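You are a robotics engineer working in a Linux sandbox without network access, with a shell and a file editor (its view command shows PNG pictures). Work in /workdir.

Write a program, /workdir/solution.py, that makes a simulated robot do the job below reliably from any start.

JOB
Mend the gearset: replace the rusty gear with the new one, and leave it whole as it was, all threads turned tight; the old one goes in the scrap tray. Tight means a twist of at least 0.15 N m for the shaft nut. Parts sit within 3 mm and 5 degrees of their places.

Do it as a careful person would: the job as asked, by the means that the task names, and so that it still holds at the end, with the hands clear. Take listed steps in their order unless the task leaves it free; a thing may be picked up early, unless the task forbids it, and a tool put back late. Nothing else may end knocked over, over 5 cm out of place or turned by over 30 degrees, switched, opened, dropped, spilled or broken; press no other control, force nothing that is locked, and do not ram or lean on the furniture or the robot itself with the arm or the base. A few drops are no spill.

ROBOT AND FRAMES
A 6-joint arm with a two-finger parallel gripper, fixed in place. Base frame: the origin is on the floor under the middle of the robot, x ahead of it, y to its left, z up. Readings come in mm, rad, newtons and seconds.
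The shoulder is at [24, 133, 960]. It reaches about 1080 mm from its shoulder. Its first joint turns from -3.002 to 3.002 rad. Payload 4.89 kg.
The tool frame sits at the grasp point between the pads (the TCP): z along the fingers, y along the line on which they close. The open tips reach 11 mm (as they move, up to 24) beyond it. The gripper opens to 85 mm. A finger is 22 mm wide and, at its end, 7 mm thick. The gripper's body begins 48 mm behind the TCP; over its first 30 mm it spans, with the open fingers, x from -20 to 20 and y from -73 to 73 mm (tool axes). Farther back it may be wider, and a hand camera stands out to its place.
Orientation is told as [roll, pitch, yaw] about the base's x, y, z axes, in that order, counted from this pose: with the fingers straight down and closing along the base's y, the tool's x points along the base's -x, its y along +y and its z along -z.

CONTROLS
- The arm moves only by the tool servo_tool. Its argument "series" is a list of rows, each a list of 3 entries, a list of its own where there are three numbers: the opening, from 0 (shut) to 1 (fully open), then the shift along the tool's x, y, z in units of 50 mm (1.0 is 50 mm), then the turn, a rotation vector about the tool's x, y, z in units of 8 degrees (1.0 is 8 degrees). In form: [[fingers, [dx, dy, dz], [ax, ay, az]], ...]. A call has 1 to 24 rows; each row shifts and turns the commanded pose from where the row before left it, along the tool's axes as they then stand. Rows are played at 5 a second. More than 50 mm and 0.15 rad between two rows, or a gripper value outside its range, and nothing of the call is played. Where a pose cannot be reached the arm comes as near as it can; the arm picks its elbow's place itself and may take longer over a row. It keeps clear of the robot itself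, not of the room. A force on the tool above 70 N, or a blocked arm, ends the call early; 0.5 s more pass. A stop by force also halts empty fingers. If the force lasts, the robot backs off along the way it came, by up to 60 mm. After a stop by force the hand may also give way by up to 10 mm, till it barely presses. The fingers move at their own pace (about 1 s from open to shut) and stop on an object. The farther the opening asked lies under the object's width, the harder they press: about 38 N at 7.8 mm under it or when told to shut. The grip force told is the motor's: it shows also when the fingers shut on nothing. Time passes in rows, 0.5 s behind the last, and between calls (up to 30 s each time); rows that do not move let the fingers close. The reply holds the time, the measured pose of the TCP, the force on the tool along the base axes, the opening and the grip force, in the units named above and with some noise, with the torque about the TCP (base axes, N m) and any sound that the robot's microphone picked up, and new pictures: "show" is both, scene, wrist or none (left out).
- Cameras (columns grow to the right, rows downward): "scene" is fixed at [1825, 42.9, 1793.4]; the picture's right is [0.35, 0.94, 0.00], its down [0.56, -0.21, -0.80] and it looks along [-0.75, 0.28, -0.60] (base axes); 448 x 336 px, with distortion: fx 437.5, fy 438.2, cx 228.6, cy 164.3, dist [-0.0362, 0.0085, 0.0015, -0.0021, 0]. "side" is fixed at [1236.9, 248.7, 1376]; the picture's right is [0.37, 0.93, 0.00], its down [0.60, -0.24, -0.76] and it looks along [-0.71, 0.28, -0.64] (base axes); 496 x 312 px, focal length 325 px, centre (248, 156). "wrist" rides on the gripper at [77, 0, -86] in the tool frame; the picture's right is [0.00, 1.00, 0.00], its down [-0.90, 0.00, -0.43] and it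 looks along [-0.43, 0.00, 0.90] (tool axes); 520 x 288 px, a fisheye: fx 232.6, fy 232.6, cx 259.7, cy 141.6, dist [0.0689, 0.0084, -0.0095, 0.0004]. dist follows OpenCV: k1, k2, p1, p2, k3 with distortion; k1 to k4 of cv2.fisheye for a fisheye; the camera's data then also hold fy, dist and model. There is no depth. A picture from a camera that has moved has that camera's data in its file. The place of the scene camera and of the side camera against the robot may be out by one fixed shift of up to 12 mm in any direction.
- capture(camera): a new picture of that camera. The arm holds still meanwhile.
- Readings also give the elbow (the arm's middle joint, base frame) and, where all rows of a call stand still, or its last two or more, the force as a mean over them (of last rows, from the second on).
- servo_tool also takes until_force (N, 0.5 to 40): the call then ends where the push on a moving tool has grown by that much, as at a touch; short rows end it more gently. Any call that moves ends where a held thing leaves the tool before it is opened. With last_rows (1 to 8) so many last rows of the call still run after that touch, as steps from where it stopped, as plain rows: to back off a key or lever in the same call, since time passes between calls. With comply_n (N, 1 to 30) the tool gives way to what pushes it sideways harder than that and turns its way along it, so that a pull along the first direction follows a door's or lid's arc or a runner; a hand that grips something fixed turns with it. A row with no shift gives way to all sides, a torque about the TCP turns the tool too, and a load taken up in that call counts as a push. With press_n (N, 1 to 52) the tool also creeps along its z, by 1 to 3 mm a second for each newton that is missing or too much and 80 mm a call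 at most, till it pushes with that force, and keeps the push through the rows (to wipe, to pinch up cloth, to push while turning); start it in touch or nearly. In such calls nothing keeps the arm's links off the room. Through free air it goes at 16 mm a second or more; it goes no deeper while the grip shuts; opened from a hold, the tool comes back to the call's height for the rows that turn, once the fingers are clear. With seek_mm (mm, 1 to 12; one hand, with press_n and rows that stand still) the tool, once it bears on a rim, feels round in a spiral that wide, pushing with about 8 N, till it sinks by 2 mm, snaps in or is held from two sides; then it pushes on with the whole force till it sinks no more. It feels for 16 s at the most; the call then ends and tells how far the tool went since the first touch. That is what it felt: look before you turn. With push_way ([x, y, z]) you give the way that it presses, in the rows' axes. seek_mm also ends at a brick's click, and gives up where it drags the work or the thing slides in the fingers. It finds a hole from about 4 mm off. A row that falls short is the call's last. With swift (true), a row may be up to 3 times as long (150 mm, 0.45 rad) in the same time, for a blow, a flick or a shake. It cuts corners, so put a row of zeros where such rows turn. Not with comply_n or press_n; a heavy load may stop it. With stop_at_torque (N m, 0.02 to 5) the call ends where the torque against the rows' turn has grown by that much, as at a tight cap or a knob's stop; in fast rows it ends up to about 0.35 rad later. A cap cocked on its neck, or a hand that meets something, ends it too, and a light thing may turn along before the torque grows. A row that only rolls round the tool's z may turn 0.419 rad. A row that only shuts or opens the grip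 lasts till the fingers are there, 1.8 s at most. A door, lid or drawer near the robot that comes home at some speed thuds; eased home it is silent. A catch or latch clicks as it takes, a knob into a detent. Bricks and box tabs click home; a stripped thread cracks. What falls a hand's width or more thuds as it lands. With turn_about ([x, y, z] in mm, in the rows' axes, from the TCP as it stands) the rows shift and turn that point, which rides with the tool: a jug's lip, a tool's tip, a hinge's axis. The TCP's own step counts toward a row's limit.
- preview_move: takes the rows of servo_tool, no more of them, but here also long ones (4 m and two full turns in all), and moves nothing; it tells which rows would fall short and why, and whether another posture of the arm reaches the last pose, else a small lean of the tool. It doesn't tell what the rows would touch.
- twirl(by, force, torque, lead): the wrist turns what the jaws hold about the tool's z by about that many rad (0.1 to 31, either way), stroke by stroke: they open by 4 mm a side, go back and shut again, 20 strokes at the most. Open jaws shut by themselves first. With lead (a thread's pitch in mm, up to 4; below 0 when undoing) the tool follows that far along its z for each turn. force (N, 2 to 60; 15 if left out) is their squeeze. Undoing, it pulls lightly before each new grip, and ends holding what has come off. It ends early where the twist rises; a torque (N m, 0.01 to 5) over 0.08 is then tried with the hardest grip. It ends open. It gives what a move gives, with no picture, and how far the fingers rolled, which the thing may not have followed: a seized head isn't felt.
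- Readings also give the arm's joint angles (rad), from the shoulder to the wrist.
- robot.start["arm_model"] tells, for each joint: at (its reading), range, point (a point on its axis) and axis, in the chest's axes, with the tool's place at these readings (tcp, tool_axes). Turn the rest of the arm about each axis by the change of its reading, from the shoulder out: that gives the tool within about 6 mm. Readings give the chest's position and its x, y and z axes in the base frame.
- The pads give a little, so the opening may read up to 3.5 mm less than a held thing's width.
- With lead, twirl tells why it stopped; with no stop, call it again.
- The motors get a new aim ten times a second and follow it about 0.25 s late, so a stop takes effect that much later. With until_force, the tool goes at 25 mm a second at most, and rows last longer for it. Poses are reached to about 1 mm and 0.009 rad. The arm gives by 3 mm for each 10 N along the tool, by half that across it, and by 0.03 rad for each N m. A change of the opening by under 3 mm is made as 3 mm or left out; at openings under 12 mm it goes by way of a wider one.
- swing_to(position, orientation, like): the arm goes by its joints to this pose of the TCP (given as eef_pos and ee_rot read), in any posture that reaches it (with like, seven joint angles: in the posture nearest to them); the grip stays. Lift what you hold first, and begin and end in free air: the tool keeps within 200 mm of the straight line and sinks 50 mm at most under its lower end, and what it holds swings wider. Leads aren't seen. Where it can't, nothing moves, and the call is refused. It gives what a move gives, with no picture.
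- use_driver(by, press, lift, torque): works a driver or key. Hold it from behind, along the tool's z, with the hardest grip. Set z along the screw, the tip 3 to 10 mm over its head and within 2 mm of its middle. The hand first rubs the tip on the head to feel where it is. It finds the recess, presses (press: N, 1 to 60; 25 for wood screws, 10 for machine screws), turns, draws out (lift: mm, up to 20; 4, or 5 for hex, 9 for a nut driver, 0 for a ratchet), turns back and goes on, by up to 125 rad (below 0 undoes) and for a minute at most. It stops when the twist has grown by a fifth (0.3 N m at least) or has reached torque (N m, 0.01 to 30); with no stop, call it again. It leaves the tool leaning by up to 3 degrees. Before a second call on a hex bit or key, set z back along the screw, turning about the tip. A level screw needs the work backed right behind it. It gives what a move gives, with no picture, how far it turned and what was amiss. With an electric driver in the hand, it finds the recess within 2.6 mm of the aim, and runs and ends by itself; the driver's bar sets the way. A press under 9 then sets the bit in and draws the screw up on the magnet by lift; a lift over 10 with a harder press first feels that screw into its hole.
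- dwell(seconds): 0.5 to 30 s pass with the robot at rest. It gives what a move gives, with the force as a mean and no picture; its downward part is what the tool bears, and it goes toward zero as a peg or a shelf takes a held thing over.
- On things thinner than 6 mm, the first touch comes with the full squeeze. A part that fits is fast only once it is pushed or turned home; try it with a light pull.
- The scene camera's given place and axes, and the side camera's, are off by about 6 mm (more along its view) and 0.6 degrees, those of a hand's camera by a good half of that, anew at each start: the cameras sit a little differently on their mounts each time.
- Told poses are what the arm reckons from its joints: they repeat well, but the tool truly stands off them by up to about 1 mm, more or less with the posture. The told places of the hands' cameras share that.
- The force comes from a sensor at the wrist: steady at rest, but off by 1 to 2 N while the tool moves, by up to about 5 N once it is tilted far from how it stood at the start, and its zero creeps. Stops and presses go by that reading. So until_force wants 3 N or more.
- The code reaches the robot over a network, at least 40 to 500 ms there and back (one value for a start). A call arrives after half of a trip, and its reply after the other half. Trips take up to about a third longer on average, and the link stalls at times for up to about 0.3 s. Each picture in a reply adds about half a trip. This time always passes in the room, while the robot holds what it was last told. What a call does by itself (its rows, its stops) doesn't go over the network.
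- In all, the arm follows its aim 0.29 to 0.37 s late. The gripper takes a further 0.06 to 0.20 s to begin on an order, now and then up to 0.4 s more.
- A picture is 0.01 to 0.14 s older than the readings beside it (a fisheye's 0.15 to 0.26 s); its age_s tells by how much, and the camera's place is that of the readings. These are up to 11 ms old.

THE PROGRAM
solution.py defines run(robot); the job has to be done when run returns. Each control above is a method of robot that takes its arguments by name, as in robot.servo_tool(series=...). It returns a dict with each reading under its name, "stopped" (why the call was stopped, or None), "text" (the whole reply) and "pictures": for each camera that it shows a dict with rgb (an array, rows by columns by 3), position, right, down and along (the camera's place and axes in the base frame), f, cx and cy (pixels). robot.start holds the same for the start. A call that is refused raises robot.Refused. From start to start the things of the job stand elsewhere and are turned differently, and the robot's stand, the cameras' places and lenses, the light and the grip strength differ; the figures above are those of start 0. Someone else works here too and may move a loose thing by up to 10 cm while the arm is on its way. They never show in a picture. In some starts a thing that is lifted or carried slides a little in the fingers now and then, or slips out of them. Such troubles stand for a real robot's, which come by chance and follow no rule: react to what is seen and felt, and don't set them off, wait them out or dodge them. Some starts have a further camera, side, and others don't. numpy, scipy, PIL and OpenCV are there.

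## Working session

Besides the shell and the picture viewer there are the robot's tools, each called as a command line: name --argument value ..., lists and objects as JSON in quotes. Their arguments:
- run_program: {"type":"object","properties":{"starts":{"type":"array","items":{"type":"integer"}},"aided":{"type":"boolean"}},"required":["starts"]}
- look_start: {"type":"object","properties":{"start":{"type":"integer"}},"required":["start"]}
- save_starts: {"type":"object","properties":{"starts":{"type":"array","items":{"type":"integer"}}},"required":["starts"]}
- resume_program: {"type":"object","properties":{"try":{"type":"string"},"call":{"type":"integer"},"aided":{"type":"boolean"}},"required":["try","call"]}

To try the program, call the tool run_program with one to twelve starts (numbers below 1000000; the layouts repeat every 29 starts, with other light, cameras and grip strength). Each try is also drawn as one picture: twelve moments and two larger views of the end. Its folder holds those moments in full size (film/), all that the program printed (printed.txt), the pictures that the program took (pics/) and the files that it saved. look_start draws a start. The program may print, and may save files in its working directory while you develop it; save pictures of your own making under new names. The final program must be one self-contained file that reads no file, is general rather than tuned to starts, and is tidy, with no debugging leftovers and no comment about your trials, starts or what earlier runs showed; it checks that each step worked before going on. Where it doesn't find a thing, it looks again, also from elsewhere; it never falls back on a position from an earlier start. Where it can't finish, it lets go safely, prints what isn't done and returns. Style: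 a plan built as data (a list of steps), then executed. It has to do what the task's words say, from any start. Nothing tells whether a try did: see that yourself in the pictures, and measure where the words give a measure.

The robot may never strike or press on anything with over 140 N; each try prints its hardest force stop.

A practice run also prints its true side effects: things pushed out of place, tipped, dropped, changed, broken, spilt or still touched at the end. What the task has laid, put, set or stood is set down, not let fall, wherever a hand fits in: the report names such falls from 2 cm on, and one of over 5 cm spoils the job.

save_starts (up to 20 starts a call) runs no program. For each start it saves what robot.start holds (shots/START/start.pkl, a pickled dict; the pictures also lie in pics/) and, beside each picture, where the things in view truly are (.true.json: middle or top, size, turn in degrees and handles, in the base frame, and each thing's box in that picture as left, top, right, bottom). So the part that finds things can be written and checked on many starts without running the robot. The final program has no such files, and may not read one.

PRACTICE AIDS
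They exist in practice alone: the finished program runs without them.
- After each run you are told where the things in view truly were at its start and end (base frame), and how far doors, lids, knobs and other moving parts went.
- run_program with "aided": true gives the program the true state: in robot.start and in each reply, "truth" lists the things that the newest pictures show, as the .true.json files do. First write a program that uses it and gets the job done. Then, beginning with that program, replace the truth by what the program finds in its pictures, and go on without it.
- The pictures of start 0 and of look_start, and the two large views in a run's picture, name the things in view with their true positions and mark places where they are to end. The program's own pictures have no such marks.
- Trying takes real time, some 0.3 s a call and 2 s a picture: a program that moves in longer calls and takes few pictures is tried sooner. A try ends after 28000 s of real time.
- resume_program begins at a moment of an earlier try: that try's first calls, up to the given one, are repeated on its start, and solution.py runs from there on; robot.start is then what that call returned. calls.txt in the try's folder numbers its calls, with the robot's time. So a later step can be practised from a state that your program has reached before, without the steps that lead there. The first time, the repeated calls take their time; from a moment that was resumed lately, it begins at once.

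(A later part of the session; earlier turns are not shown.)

```bash
cd /workdir; cat > dev_list.py <<'E'
import json,pickle,glob,os,sys
for s in sorted(int(x) for x in os.listdir('shots')):
    d=pickle.load(open(f'shots/{s}/start.pkl','rb'))
    th={}
    for c in d['pictures']:
        for t in json.load(open(f'shots/{s}/pics/000_{c}.true.json'))['things']:
            th[(t['name'],tuple(t.get('centre',t.get('top'))))]=t
    print('==',s,d['eef_pos'],d['ee_rot'],d['chest position'],list(d['pictures']),d['joint angles'], d['pictures']['scene']['position'], d['pictures']['wrist']['f'])
    for k,t in sorted(th.items(),key=lambda kv:kv[0][1][2]):
        print('   ',k,t['size'],t['yaw'])
E
python3 dev_list.py | head -220
```

```text
== 0 [443.0, 241.5, 1002.3] [0.002, 0.0, 0.0] [0.0, -0.1, 960.0] ['scene', 'wrist', 'side'] [0.262, -0.08, 0.0, 2.014, 1.934, 1.569, 0.26] [1825.    42.9 1793.4] 232.6
    ('scrap', (833.0, 472.0, 724.0)) [124.0, 104.0] -38.0
    ('new gear', (301.0, 440.0, 728.0)) [57.0, 57.0, 16.0] 82.0
    ('small silver gear', (565.0, 490.0, 753.0)) [41.0, 41.0, 16.0] 0.0
    ('rusty gear', (515.0, 490.0, 753.0)) [57.0, 57.0, 16.0] 0.0
    ('brass synchro ring', (515.0, 490.0, 767.0)) [42.0, 42.0, 12.0] 0.0
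    ('large black gear', (565.0, 490.0, 781.0)) [55.0, 55.0, 16.0] 0.0
    ('small black gear', (515.0, 490.0, 781.0)) [43.0, 43.0, 16.0] 0.0
    ('ball bearing', (515.0, 490.0, 795.0)) [35.0, 35.0, 12.0] 0.0
    ('ball bearing', (565.0, 490.0, 795.0)) [35.0, 35.0, 12.0] 0.0
    ('bridge plate', (540.0, 490.0, 805.0)) [80.0, 30.0, 9.0] 0.0
    ('shaft nut', (515.0, 490.0, 816.0)) [22.0, 20.0, 13.0] 0.0
    ('shaft nut', (565.0, 490.0, 816.0)) [22.0, 20.0, 13.0] 0.0
== 1 [279.5, 442.8, 1071.4] [-0.002, 0.002, 0.0] [0.1, -0.0, 960.1] ['scene', 'wrist', 'side'] [0.836, -0.023, 0.0, 1.775, 1.752, 1.571, 0.836] [1133.2  142.1 1346.2] 232.6
    ('scrap', (731.0, 449.0, 724.0)) [124.0, 104.0] -8.0
    ('new gear', (165.0, 347.0, 728.0)) [57.0, 57.0, 16.0] -66.0
    ('small silver gear', (515.0, 440.0, 753.0)) [41.0, 41.0, 16.0] 0.0
    ('rusty gear', (465.0, 440.0, 753.0)) [57.0, 57.0, 16.0] 0.0
    ('brass synchro ring', (465.0, 440.0, 767.0)) [42.0, 42.0, 12.0] 0.0
    ('large black gear', (515.0, 440.0, 781.0)) [55.0, 55.0, 16.0] 0.0
    ('small black gear', (465.0, 440.0, 781.0)) [43.0, 43.0, 16.0] 0.0
    ('ball bearing', (465.0, 440.0, 795.0)) [35.0, 35.0, 12.0] 0.0
    ('ball bearing', (515.0, 440.0, 795.0)) [35.0, 35.0, 12.0] 0.0
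    ('bridge plate', (490.0, 440.0, 805.0)) [80.0, 30.0, 9.0] 0.0
    ('shaft nut', (465.0, 440.0, 816.0)) [22.0, 20.0, 13.0] 0.0
    ('shaft nut', (515.0, 440.0, 816.0)) [22.0, 20.0, 13.0] 0.0
== 2 [552.8, 92.1, 1101.8] [0.0, -0.002, -0.001] [-0.1, 0.1, 960.0] ['scene', 'wrist', 'side'] [-0.086, -0.017, 0.0, 1.693, 1.677, 1.571, -0.084] [ 638.3 -376.1 1957.4] 232.6
    ('scrap', (852.0, -33.0, 724.0)) [124.0, 104.0] -35.0
    ('new gear', (630.0, 264.0, 728.0)) [57.0, 57.0, 16.0] 122.0
    ('small silver gear', (711.0, 53.0, 753.0)) [41.0, 41.0, 16.0] -45.0
    ('rusty gear', (675.0, 88.0, 753.0)) [57.0, 57.0, 16.0] -45.0
    ('large black gear', (711.0, 53.0, 781.0)) [55.0, 55.0, 16.0] -45.0
    ('small black gear', (675.0, 88.0, 781.0)) [43.0, 43.0, 16.0] -45.0
    ('ball bearing', (675.0, 88.0, 795.0)) [35.0, 35.0, 12.0] -45.0
    ('ball bearing', (711.0, 53.0, 795.0)) [35.0, 35.0, 12.0] -45.0
    ('bridge plate', (693.0, 71.0, 805.0)) [80.0, 30.0, 9.0] -45.0
    ('shaft nut', (675.0, 88.0, 816.0)) [22.0, 20.0, 13.0] -45.0
    ('shaft nut', (711.0, 53.0, 816.0)) [22.0, 20.0, 13.0] -45.0
== 3 [75.9, 475.6, 1018.7] [-0.002, 0.0, 0.0] [0.1, -0.0, 959.9] ['scene', 'wrist', 'side'] [1.251, -0.035, 0.0, 1.929, 1.892, 1.571, 1.251] [ 900.3   58.9 1319.8] 232.6
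    ('scrap', (610.0, 551.0, 724.0)) [124.0, 104.0] 13.0
    ('new gear', (261.0, 569.0, 728.0)) [57.0, 57.0, 16.0] 163.0
    ('small silver gear', (415.0, 540.0, 753.0)) [41.0, 41.0, 16.0] 0.0
    ('rusty gear', (365.0, 540.0, 753.0)) [57.0, 57.0, 16.0] 0.0
    ('brass synchro ring', (365.0, 540.0, 767.0)) [42.0, 42.0, 12.0] 0.0
    ('large black gear', (415.0, 540.0, 781.0)) [55.0, 55.0, 16.0] 0.0
    ('small black gear', (365.0, 540.0, 781.0)) [43.0, 43.0, 16.0] 0.0
    ('ball bearing', (365.0, 540.0, 795.0)) [35.0, 35.0, 12.0] 0.0
    ('ball bearing', (415.0, 540.0, 795.0)) [35.0, 35.0, 12.0] 0.0
    ('bridge plate', (390.0, 540.0, 805.0)) [80.0, 30.0, 9.0] 0.0
    ('shaft nut', (365.0, 540.0, 816.0)) [22.0, 20.0, 13.0] 0.0
    ('shaft nut', (415.0, 540.0, 816.0)) [22.0, 20.0, 13.0] 0.0
== 4 [518.8, 211.9, 1022.7] [0.0, 0.0, 0.0] [-0.1, 0.0, 960.0] ['scene', 'wrist', 'side'] [0.164, 0.033, 0.0, 1.848, 1.881, 1.571, 0.164] [ 378.9 -989.2 1756.7] 232.6
    ('scrap', (649.0, -438.0, 724.0)) [124.0, 104.0] -97.0
    ('new gear', (766.0, 82.0, 728.0)) [57.0, 57.0, 16.0] 139.0
    ('small silver gear', (740.0, -215.0, 753.0)) [41.0, 41.0, 16.0] -90.0
    ('rusty gear', (740.0, -165.0, 753.0)) [57.0, 57.0, 16.0] -90.0
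    ('brass synchro ring', (740.0, -165.0, 767.0)) [42.0, 42.0, 12.0] -90.0
    ('large black gear', (740.0, -215.0, 781.0)) [55.0, 55.0, 16.0] -90.0
    ('small black gear', (740.0, -165.0, 781.0)) [43.0, 43.0, 16.0] -90.0
    ('ball bearing', (740.0, -165.0, 795.0)) [35.0, 35.0, 12.0] -90.0
    ('ball bearing', (740.0, -215.0, 795.0)) [35.0, 35.0, 12.0] -90.0
    ('bridge plate', (740.0, -190.0, 805.0)) [80.0, 30.0, 9.0] -90.0
    ('shaft nut', (740.0, -165.0, 816.0)) [22.0, 20.0, 13.0] -90.0
    ('shaft nut', (740.0, -215.0, 816.0)) [22.0, 20.0, 13.0] -90.0
== 5 [526.4, 223.9, 1025.6] [0.0, 0.0, 0.002] [0.1, -0.0, 959.9] ['scene', 'wrist', 'side'] [0.187, 0.059, 0.0, 1.813, 1.873, 1.571, 0.185] [  39.1  262.  1524.4] 232.6
    ('scrap', (746.0, 617.0, 724.0)) [124.0, 104.0] -32.0
    ('new gear', (311.0, 708.0, 728.0)) [57.0, 57.0, 16.0] 40.0
    ('small silver gear', (565.0, 640.0, 753.0)) [41.0, 41.0, 16.0] 0.0
    ('rusty gear', (515.0, 640.0, 753.0)) [57.0, 57.0, 16.0] 0.0
    ('brass synchro ring', (515.0, 640.0, 767.0)) [42.0, 42.0, 12.0] 0.0
    ('large black gear', (565.0, 640.0, 781.0)) [55.0, 55.0, 16.0] 0.0
    ('small black gear', (515.0, 640.0, 781.0)) [43.0, 43.0, 16.0] 0.0
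    ('ball bearing', (515.0, 640.0, 795.0)) [35.0, 35.0, 12.0] 0.0
    ('ball bearing', (565.0, 640.0, 795.0)) [35.0, 35.0, 12.0] 0.0
    ('bridge plate', (540.0, 640.0, 805.0)) [80.0, 30.0, 9.0] 0.0
    ('shaft nut', (515.0, 640.0, 816.0)) [22.0, 20.0, 13.0] 0.0
    ('shaft nut', (565.0, 640.0, 816.0)) [22.0, 20.0, 13.0] 0.0
== 6 [89.5, 445.8, 1021.3] [0.0, 0.0, -0.002] [0.1, -0.0, 959.9] ['scene', 'wrist', 'side'] [1.199, -0.112, 0.0, 1.99, 1.88, 1.571, 1.201] [1129.2  -10.5 1347.6] 232.6
    ('scrap', (809.0, 433.0, 724.0)) [124.0, 104.0] -17.0
    ('new gear', (309.0, 589.0, 728.0)) [57.0, 57.0, 16.0] -92.0
    ('small silver gear', (565.0, 540.0, 753.0)) [41.0, 41.0, 16.0] 0.0
    ('rusty gear', (515.0, 540.0, 753.0)) [57.0, 57.0, 16.0] 0.0
    ('brass synchro ring', (515.0, 540.0, 767.0)) [42.0, 42.0, 12.0] 0.0
    ('large black gear', (565.0, 540.0, 781.0)) [55.0, 55.0, 16.0] 0.0
    ('small black gear', (515.0, 540.0, 781.0)) [43.0, 43.0, 16.0] 0.0
    ('ball bearing', (515.0, 540.0, 795.0)) [35.0, 35.0, 12.0] 0.0
    ('ball bearing', (565.0, 540.0, 795.0)) [35.0, 35.0, 12.0] 0.0
    ('bridge plate', (540.0, 540.0, 805.0)) [80.0, 30.0, 9.0] 0.0
    ('shaft nut', (515.0, 540.0, 816.0)) [22.0, 20.0, 13.0] 0.0
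    ('shaft nut', (565.0, 540.0, 816.0)) [22.0, 20.0, 13.0] 0.0
== 7 [334.2, 549.3, 1057.8] [0.0, 0.0, 0.0] [-0.0, 0.0, 960.0] ['scene', 'wrist', 'side'] [0.888, 0.271, 0.0, 1.48, 1.749, 1.571, 0.888] [1316.1  -11.1 1769.6] 232.6
    ('scrap', (812.0, 418.0, 724.0)) [124.0, 104.0] 8.0
    ('new gear', (316.0, 636.0, 728.0)) [57.0, 57.0, 16.0] -170.0
    ('small silver gear', (565.0, 490.0, 753.0)) [41.0, 41.0, 16.0] 0.0
    ('rusty gear', (515.0, 490.0, 753.0)) [57.0, 57.0, 16.0] 0.0
    ('brass synchro ring', (515.0, 490.0, 767.0)) [42.0, 42.0, 12.0] 0.0
    ('large black gear', (565.0, 490.0, 781.0)) [55.0, 55.0, 16.0] 0.0
    ('small black gear', (515.0, 490.0, 781.0)) [43.0, 43.0, 16.0] 0.0
    ('ball bearing', (515.0, 490.0, 795.0)) [35.0, 35.0, 12.0] 0.0
    ('ball bearing', (565.0, 490.0, 795.0)) [35.0, 35.0, 12.0] 0.0
    ('bridge plate', (540.0, 490.0, 805.0)) [80.0, 30.0, 9.0] 0.0
    ('shaft nut', (515.0, 490.0, 816.0)) [22.0, 20.0, 13.0] 0.0
    ('shaft nut', (565.0, 490.0, 816.0)) [22.0, 20.0, 13.0] 0.0
    ('gearset leaflet', (626.0, 770.0, 853.0)) [420.0, 193.0, 265.0] 9.0
== 8 [535.9, 227.5, 1043.2] [-0.002, 0.002, 0.0] [-0.1, 0.0, 959.9] ['scene', 'wrist', 'side'] [0.19, 0.073, 0.0, 1.751, 1.822, 1.571, 0.188] [ 522.3 -190.4 1717.2] 232.6
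    ('scrap', (717.0, -228.0, 724.0)) [124.0, 104.0] -66.0
    ('new gear', (401.0, 106.0, 728.0)) [57.0, 57.0, 16.0] 50.0
    ('small silver gear', (640.0, -18.0, 753.0)) [41.0, 41.0, 16.0] -45.0
    ('rusty gear', (605.0, 18.0, 753.0)) [57.0, 57.0, 16.0] -45.0
    ('brass synchro ring', (605.0, 18.0, 767.0)) [42.0, 42.0, 12.0] -45.0
    ('large black gear', (640.0, -18.0, 781.0)) [55.0, 55.0, 16.0] -45.0
    ('small black gear', (605.0, 18.0, 781.0)) [43.0, 43.0, 16.0] -45.0
    ('ball bearing', (605.0, 18.0, 795.0)) [35.0, 35.0, 12.0] -45.0
    ('ball bearing', (640.0, -18.0, 795.0)) [35.0, 35.0, 12.0] -45.0
    ('bridge plate', (622.0, 0.0, 805.0)) [80.0, 30.0, 9.0] -45.0
    ('shaft nut', (605.0, 18.0, 816.0)) [22.0, 20.0, 13.0] -45.0
    ('shaft nut', (640.0, -18.0, 816.0)) [22.0, 20.0, 13.0] -45.0
    ('gearset leaflet', (806.0, 202.0, 853.0)) [420.0, 193.0, 265.0] -35.0
== 9 [596.7, 134.0, 1042.3] [0.0, 0.0, 0.0] [-0.0, 0.0, 960.1] ['scene', 'wrist', 'side'] [0.0, 0.134, 0.0, 1.686, 1.82, 1.571, 0.0] [-465.6   19.9 1477.5] 232.6
    ('scrap', (606.0, 398.0, 724.0)) [124.0, 104.0] 30.0
    ('new gear', (224.0, 399.0, 728.0)) [57.0, 57.0, 16.0] 136.0
    ('scrap tray', (606.0, 398.0, 735.0)) [130.0, 110.0, 30.0] 30.0
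    ('small silver gear', (465.0, 490.0, 753.0)) [41.0, 41.0, 16.0] 0.0
    ('rusty gear', (415.0, 490.0, 753.0)) [57.0, 57.0, 16.0] 0.0
    ('brass synchro ring', (415.0, 490.0, 767.0)) [42.0, 42.0, 12.0] 0.0
    ('large black gear', (465.0, 490.0, 781.0)) [55.0, 55.0, 16.0] 0.0
    ('small black gear', (415.0, 490.0, 781.0)) [43.0, 43.0, 16.0] 0.0
    ('ball bearing', (415.0, 490.0, 795.0)) [35.0, 35.0, 12.0] 0.0
    ('ball bearing', (465.0, 490.0, 795.0)) [35.0, 35.0, 12.0] 0.0
    ('bridge plate', (440.0, 490.0, 805.0)) [80.0, 30.0, 9.0] 0.0
    ('shaft nut', (415.0, 490.0, 816.0)) [22.0, 20.0, 13.0] 0.0
    ('shaft nut', (465.0, 490.0, 816.0)) [22.0, 20.0, 13.0] 0.0
== 10 [568.5, 85.1, 1100.2] [0.0, -0.002, 0.001] [0.2, -0.1, 960.1] ['scene', 'wrist', 'side'] [-0.098, 0.017, 0.0, 1.662, 1.682, 1.571, -0.099] [ 113.2 -202.  1437.5] 232.6
    ('scrap', (766.0, 403.0, 724.0)) [124.0, 104.0] -7.0
    ('new gear', (283.0, 628.0, 728.0)) [57.0, 57.0, 16.0] -16.0
    ('small silver gear', (515.0, 490.0, 753.0)) [41.0, 41.0, 16.0] 0.0
    ('rusty gear', (465.0, 490.0, 753.0)) [57.0, 57.0, 16.0] 0.0
    ('brass synchro ring', (465.0, 490.0, 767.0)) [42.0, 42.0, 12.0] 0.0
    ('large black gear', (515.0, 490.0, 781.0)) [55.0, 55.0, 16.0] 0.0
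    ('small black gear', (465.0, 490.0, 781.0)) [43.0, 43.0, 16.0] 0.0
    ('ball bearing', (465.0, 490.0, 795.0)) [35.0, 35.0, 12.0] 0.0
    ('ball bearing', (515.0, 490.0, 795.0)) [35.0, 35.0, 12.0] 0.0
    ('bridge plate', (490.0, 490.0, 805.0)) [80.0, 30.0, 9.0] 0.0
    ('shaft nut', (465.0, 490.0, 816.0)) [22.0, 20.0, 13.0] 0.0
    ('shaft nut', (515.0, 490.0, 816.0)) [22.0, 20.0, 13.0] 0.0
== 11 [326.3, 503.0, 1058.6] [0.0, -0.002, 0.002] [0.1, -0.1, 959.9] ['scene', 'wrist', 'side'] [0.846, 0.162, 0.0, 1.609, 1.773, 1.573, 0.845] [ -46.6  194.2 1554.7] 232.6
    ('scrap', (61.0, 970.0, 724.0)) [124.0, 104.0] 29.0
    ('new gear', (4.0, 563.0, 728.0)) [57.0, 57.0, 16.0] -67.0
    ('small silver gear', (18.0, 781.0, 753.0)) [41.0, 41.0, 16.0] 45.0
    ('rusty gear', (-18.0, 746.0, 753.0)) [57.0, 57.0, 16.0] 45.0
    ('brass synchro ring', (-18.0, 746.0, 767.0)) [42.0, 42.0, 12.0] 45.0
    ('large black gear', (18.0, 781.0, 781.0)) [55.0, 55.0, 16.0] 45.0
    ('small black gear', (-18.0, 746.0, 781.0)) [43.0, 43.0, 16.0] 45.0
    ('ball bearing', (-18.0, 746.0, 795.0)) [35.0, 35.0, 12.0] 45.0
    ('ball bearing', (18.0, 781.0, 795.0)) [35.0, 35.0, 12.0] 45.0
    ('bridge plate', (0.0, 764.0, 805.0)) [80.0, 30.0, 9.0] 45.0
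    ('shaft nut', (-18.0, 746.0, 816.0)) [22.0, 20.0, 13.0] 45.0
    ('shaft nut', (18.0, 781.0, 816.0)) [22.0, 20.0, 13.0] 45.0
== 12 [588.3, -63.2, 1057.9] [0.0, 0.0, 0.0] [0.1, -0.0, 960.0] ['scene', 'wrist', 'side'] [-0.374, 0.075, 0.0, 1.71, 1.787, 1.571, -0.374] [ 122.1 -882.1 1492.3] 232.6
    ('scrap', (539.0, -670.0, 724.0)) [124.0, 104.0] -113.0
    ('new gear', (733.0, -272.0, 728.0)) [57.0, 57.0, 16.0] 70.0
    ('small silver gear', (590.0, -465.0, 753.0)) [41.0, 41.0, 16.0] -90.0
    ('rusty gear', (590.0, -415.0, 753.0)) [57.0, 57.0, 16.0] -90.0
    ('brass synchro ring', (590.0, -415.0, 767.0)) [42.0, 42.0, 12.0] -90.0
    ('large black gear', (590.0, -465.0, 781.0)) [55.0, 55.0, 16.0] -90.0
    ('small black gear', (590.0, -415.0, 781.0)) [43.0, 43.0, 16.0] -90.0
    ('ball bearing', (590.0, -415.0, 795.0)) [35.0, 35.0, 12.0] -90.0
    ('ball bearing', (590.0, -465.0, 795.0)) [35.0, 35.0, 12.0] -90.0
    ('bridge plate', (590.0, -440.0, 805.0)) [80.0, 30.0, 9.0] -90.0
    ('shaft nut', (590.0, -415.0, 816.0)) [22.0, 20.0, 13.0] -90.0
    ('shaft nut', (590.0, -465.0, 816.0)) [22.0, 20.0, 13.0] -90.0
== 13 [269.4, 387.2, 1075.1] [0.0, 0.0, 0.0] [0.1, 0.0, 959.9] ['scene', 'wrist', 'side'] [0.766, -0.161, 0.0, 1.89, 1.731, 1.571, 0.766] [ 899.2 -272.8 1646.6] 232.6
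    ('scrap', (628.0, 484.0, 724.0)) [124.0, 104.0] 3.0
    ('new gear', (83.0, 522.0, 728.0)) [57.0, 57.0, 16.0] 60.0
    ('small silver gear', (465.0, 490.0, 753.0)) [41.0, 41.0, 16.0] 0.0
    ('rusty gear', (415.0, 490.0, 753.0)) [57.0, 57.0, 16.0] 0.0
    ('brass synchro ring', (415.0, 490.0, 767.0)) [42.0, 42.0, 12.0] 0.0
    ('large black gear', (465.0, 490.0, 781.0)) [55.0, 55.0, 16.0] 0.0
    ('small black gear', (415.0, 490.0, 781.0)) [43.0, 43.0, 16.0] 0.0
    ('ball bearing', (415.0, 490.0, 795.0)) [35.0, 35.0, 12.0] 0.0
    ('ball bearing', (465.0, 490.0, 795.0)) [35.0, 35.0, 12.0] 0.0
    ('bridge plate', (440.0, 490.0, 805.0)) [80.0, 30.0, 9.0] 0.0
    ('shaft nut', (415.0, 490.0, 816.0)) [22.0, 20.0, 13.0] 0.0
    ('shaft nut', (465.0, 490.0, 816.0)) [22.0, 20.0, 13.0] 0.0
== 14 [546.4, 138.0, 1098.7] [0.0, 0.0, 0.0] [-0.0, 0.1, 960.0] ['scene', 'wrist', 'side'] [0.009, -0.005, 0.0, 1.689, 1.684, 1.571, 0.009] [ 940.9 -592.4 1382.4] 232.6
    ('scrap', (927.0, -118.0, 724.0)) [124.0, 104.0] -41.0
    ('new gear', (667.0, 104.0, 728.0)) [57.0, 57.0, 16.0] -113.0
    ('small silver gear', (817.0, 18.0, 753.0)) [41.0, 41.0, 16.0] -45.0
    ('rusty gear', (781.0, 53.0, 753.0)) [57.0, 57.0, 16.0] -45.0
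    ('brass synchro ring', (781.0, 53.0, 767.0)) [42.0, 42.0, 12.0] -45.0
    ('large black gear', (817.0, 18.0, 781.0)) [55.0, 55.0, 16.0] -45.0
    ('small black gear', (781.0, 53.0, 781.0)) [43.0, 43.0, 16.0] -45.0
    ('ball bearing', (781.0, 53.0, 795.0)) [35.0, 35.0, 12.0] -45.0
    ('ball bearing', (817.0, 18.0, 795.0)) [35.0, 35.0, 12.0] -45.0
    ('bridge plate', (799.0, 35.0, 805.0)) [80.0, 30.0, 9.0] -45.0
    ('shaft nut', (781.0, 53.0, 816.0)) [22.0, 20.0, 13.0] -45.0
    ('shaft nut', (817.0, 18.0, 816.0)) [22.0, 20.0, 13.0] -45.0
== 15 [271.9, 437.8, 1091.0] [0.0, 0.0, 0.0] [0.0, 0.0, 959.8] ['scene', 'wrist', 'side'] [0.841, -0.049, 0.0, 1.752, 1.703, 1.571, 0.841] [-520.8   83.8 1473.7] 232.6
    ('scrap', (609.0, 359.0, 724.0)) [124.0, 104.0] -25.0
    ('new gear', (263.0, 447.0, 728.0)) [57.0, 57.0, 16.0] -30.0
    ('small silver gear', (465.0, 440.0, 753.0)) [41.0, 41.0, 16.0] 0.0
    ('rusty gear', (415.0, 440.0, 753.0)) [57.0, 57.0, 16.0] 0.0
    ('brass synchro ring', (415.0, 440.0, 767.0)) [42.0, 42.0, 12.0] 0.0
    ('large black gear', (465.0, 440.0, 781.0)) [55.0, 55.0, 16.0] 0.0
    ('small black gear', (415.0, 440.0, 781.0)) [43.0, 43.0, 16.0] 0.0
    ('ball bearing', (415.0, 440.0, 795.0)) [35.0, 35.0, 12.0] 0.0
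    ('ball bearing', (465.0, 440.0, 795.0)) [35.0, 35.0, 12.0] 0.0
    ('bridge plate', (440.0, 440.0, 805.0)) [80.0, 30.0, 9.0] 0.0
    ('shaft nut', (415.0, 440.0, 816.0)) [22.0, 20.0, 13.0] 0.0
    ('shaft nut', (465.0, 440.0, 816.0)) [22.0, 20.0, 13.0] 0.0
== 16 [161.4, 499.9, 1002.0] [0.0, 0.0, 0.0] [-0.0, 0.2, 960.1] ['scene', 'wrist', 'side'] [1.105, 0.061, 0.0, 1.874, 1.936, 1.571, 1.105] [1061.8   26.7 1803.3] 232.6
    ('scrap', (733.0, 559.0, 724.0)) [124.0, 104.0] -17.0
    ('new gear', (225.0, 494.0, 728.0)) [57.0, 57.0, 16.0] 54.0
    ('small silver gear', (465.0, 590.0, 753.0)) [41.0, 41.0, 16.0] 0.0
    ('rusty gear', (415.0, 590.0, 753.0)) [57.0, 57.0, 16.0] 0.0
    ('brass synchro ring', (415.0, 590.0, 767.0)) [42.0, 42.0, 12.0] 0.0
    ('large black gear', (465.0, 590.0, 781.0)) [55.0, 55.0, 16.0] 0.0
    ('small black gear', (415.0, 590.0, 781.0)) [43.0, 43.0, 16.0] 0.0
    ('ball bearing', (415.0, 590.0, 795.0)) [35.0, 35.0, 12.0] 0.0
    ('ball bearing', (465.0, 590.0, 795.0)) [35.0, 35.0, 12.0] 0.0Exception ignored on flushing sys.stdout:
BrokenPipeError: [Errno 32] Broken pipe
```

```bash
cd /workdir; cat > dev_list.py <<'E'
import json,pickle,glob,os,sys
import numpy as np
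names=set()
for s in sorted(int(x) for x in os.listdir('shots')):
    d=pickle.load(open(f'shots/{s}/start.pkl','rb'))
    th={}
    for c in d['pictures']:
        for t in json.load(open(f'shots/{s}/pics/000_{c}.true.json'))['things']:
            th[t['name']]=t; names.add(t['name'])
    b=th['bridge plate']; a=np.radians(b['yaw']); R=np.array([[np.cos(a),np.sin(a)],[-np.sin(a),np.cos(a)]])
    loc=lambda n: (R@(np.array(th[n].get('centre',th[n].get('top'))[:2])-b['centre'][:2])).round() if n in th else None
    print(s,len(d['pictures']),'eef',np.round(d['eef_pos']),'G',b['centre'],b['yaw'],'r',round(np.hypot(*b['centre'][:2])),'new',loc('new gear'),'tray',loc('scrap'),'rusty',loc('rusty gear'),'leaf',loc('gearset leaflet'), d['pictures']['scene']['rgb'].shape[:2], d['pictures']['scene']['f'])
print(names)
E
python3 dev_list.py
python3 -c "
from PIL import Image
for c in ['scene','wrist','side']:
  for k in range(2):
    ims=[Image.open(f'shots/{s}/pics/000_{c}.png') for s in range(k*15,min(29,k*15+15))]
    w=max(i.width for i in ims);h=max(i.height for i in ims)
    M=Image.new('RGB',(w*4,h*4))
    for i,im in enumerate(ims): M.paste(im,((i%4)*w,(i//4)*h))
    M.save(f'v/all_{c}{k}.png')
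"
```

```text
0 3 eef [ 443.  242. 1002.] G [540.0, 490.0, 805.0] 0.0 r 729 new [-239.  -50.] tray [293. -18.] rusty [-25.   0.] leaf None (336, 448) 437.5
1 3 eef [ 280.  443. 1071.] G [490.0, 440.0, 805.0] 0.0 r 659 new [-325.  -93.] tray [241.   9.] rusty [-25.   0.] leaf None (336, 448) 360.7
2 3 eef [ 553.   92. 1102.] G [693.0, 71.0, 805.0] -45.0 r 697 new [-181.   92.] tray [186.  39.] rusty [-25.  -1.] leaf None (336, 448) 437.5
3 3 eef [  76.  476. 1019.] G [390.0, 540.0, 805.0] 0.0 r 666 new [-129.   29.] tray [220.  11.] rusty [-25.   0.] leaf None (336, 448) 381.4
4 3 eef [ 519.  212. 1023.] G [740.0, -190.0, 805.0] -90.0 r 764 new [-272.   26.] tray [248. -91.] rusty [-25.   0.] leaf None (336, 448) 437.5
5 3 eef [ 526.  224. 1026.] G [540.0, 640.0, 805.0] 0.0 r 837 new [-229.   68.] tray [206. -23.] rusty [-25.   0.] leaf None (336, 448) 437.5
6 3 eef [  90.  446. 1021.] G [540.0, 540.0, 805.0] 0.0 r 764 new [-231.   49.] tray [ 269. -107.] rusty [-25.   0.] leaf None (336, 448) 356.2
7 3 eef [ 334.  549. 1058.] G [540.0, 490.0, 805.0] 0.0 r 729 new [-224.  146.] tray [272. -72.] rusty [-25.   0.] leaf [ 86. 280.] (336, 448) 437.5
8 3 eef [ 536.  228. 1043.] G [622.0, 0.0, 805.0] -45.0 r 622 new [-231.  -81.] tray [228. -94.] rusty [-25.   1.] leaf [-13. 273.] (336, 448) 348.6
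9 3 eef [ 597.  134. 1042.] G [440.0, 490.0, 805.0] 0.0 r 659 new [-216.  -91.] tray [166. -92.] rusty [-25.   0.] leaf None (336, 448) 437.5
10 3 eef [ 568.   85. 1100.] G [490.0, 490.0, 805.0] 0.0 r 693 new [-207.  138.] tray [276. -87.] rusty [-25.   0.] leaf None (336, 448) 437.5
11 3 eef [ 326.  503. 1059.] G [0.0, 764.0, 805.0] 45.0 r 764 new [-139. -145.] tray [189. 103.] rusty [-25.  -0.] leaf None (336, 448) 426.1
12 3 eef [ 588.  -63. 1058.] G [590.0, -440.0, 805.0] -90.0 r 736 new [-168.  143.] tray [230. -51.] rusty [-25.   0.] leaf None (336, 448) 364.2
13 3 eef [ 269.  387. 1075.] G [440.0, 490.0, 805.0] 0.0 r 659 new [-357.   32.] tray [188.  -6.] rusty [-25.   0.] leaf None (336, 448) 437.5
14 3 eef [ 546.  138. 1099.] G [799.0, 35.0, 805.0] -45.0 r 800 new [-142.  -45.] tray [199. -18.] rusty [-25.   0.] leaf None (336, 448) 348.9
15 3 eef [ 272.  438. 1091.] G [440.0, 440.0, 805.0] 0.0 r 622 new [-177.    7.] tray [169. -81.] rusty [-25.   0.] leaf None (336, 448) 437.5
16 3 eef [ 161.  500. 1002.] G [440.0, 590.0, 805.0] 0.0 r 736 new [-215.  -96.] tray [293. -31.] rusty [-25.   0.] leaf [-40. 209.] (336, 448) 437.5
17 3 eef [ 536.  297. 1089.] G [490.0, 490.0, 805.0] 0.0 r 693 new [-206.  -32.] tray [263. -16.] rusty [-25.   0.] leaf None (336, 448) 437.5
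18 3 eef [ 531.  181. 1049.] G [490.0, 590.0, 805.0] 0.0 r 767 new [-220.  -22.] tray [295.  27.] rusty [-25.   0.] leaf None (336, 448) 415.9
19 3 eef [ 416. -147. 1044.] G [799.0, 106.0, 805.0] -45.0 r 806 new [ -62. -151.] tray [193. -56.] rusty [-25.   0.] leaf None (336, 448) 428.1
20 3 eef [ 166.  566. 1103.] G [540.0, 490.0, 805.0] 0.0 r 729 new [-239.   45.] tray [291.  35.] rusty [-25.   0.] leaf None (336, 448) 437.5
21 3 eef [ 183.  559. 1095.] G [540.0, 490.0, 805.0] 0.0 r 729 new [-234.    3.] tray [199.  61.] rusty [-25.   0.] leaf None (336, 448) 359.6
22 3 eef [  97.  457. 1096.] G [390.0, 640.0, 805.0] 0.0 r 749 new [-285.   50.] tray [183. 103.] rusty [-25.   0.] leaf None (336, 448) 425.9
23 3 eef [ 244.  443. 1042.] G [390.0, 540.0, 805.0] 0.0 r 666 new [-243.  -16.] tray [235. -88.] rusty [-25.   0.] leaf [ -8. 192.] (336, 448) 354.2
24 3 eef [ 446. -125. 1046.] G [799.0, 35.0, 805.0] -45.0 r 800 new [-139.  -97.] tray [244.  59.] rusty [-25.   0.] leaf None (336, 448) 412.8
25 3 eef [ 610.  180. 1022.] G [540.0, 540.0, 805.0] 0.0 r 764 new [-193.   20.] tray [293. -72.] rusty [-25.   0.] leaf None (336, 448) 437.5
26 3 eef [ 262. -540. 1009.] G [490.0, -440.0, 805.0] -90.0 r 659 new [-268.  111.] tray [307. -30.] rusty [-25.   0.] leaf None (336, 448) 369.7
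27 3 eef [ 411.  248. 1044.] G [440.0, 640.0, 805.0] 0.0 r 777 new [-181.   59.] tray [188.  12.] rusty [-25.   0.] leaf None (336, 448) 437.5
28 3 eef [ 271.  351. 1028.] G [590.0, 590.0, 805.0] 0.0 r 834 new [ 3. 97.] tray [252. -86.] rusty [-25.   0.] leaf None (336, 448) 350.3
{'new gear', 'shaft nut', 'small black gear', 'scrap tray', 'rusty gear', 'small silver gear', 'large black gear', 'gearset leaflet', 'scrap', 'bridge plate', 'brass synchro ring', 'ball bearing'}
```

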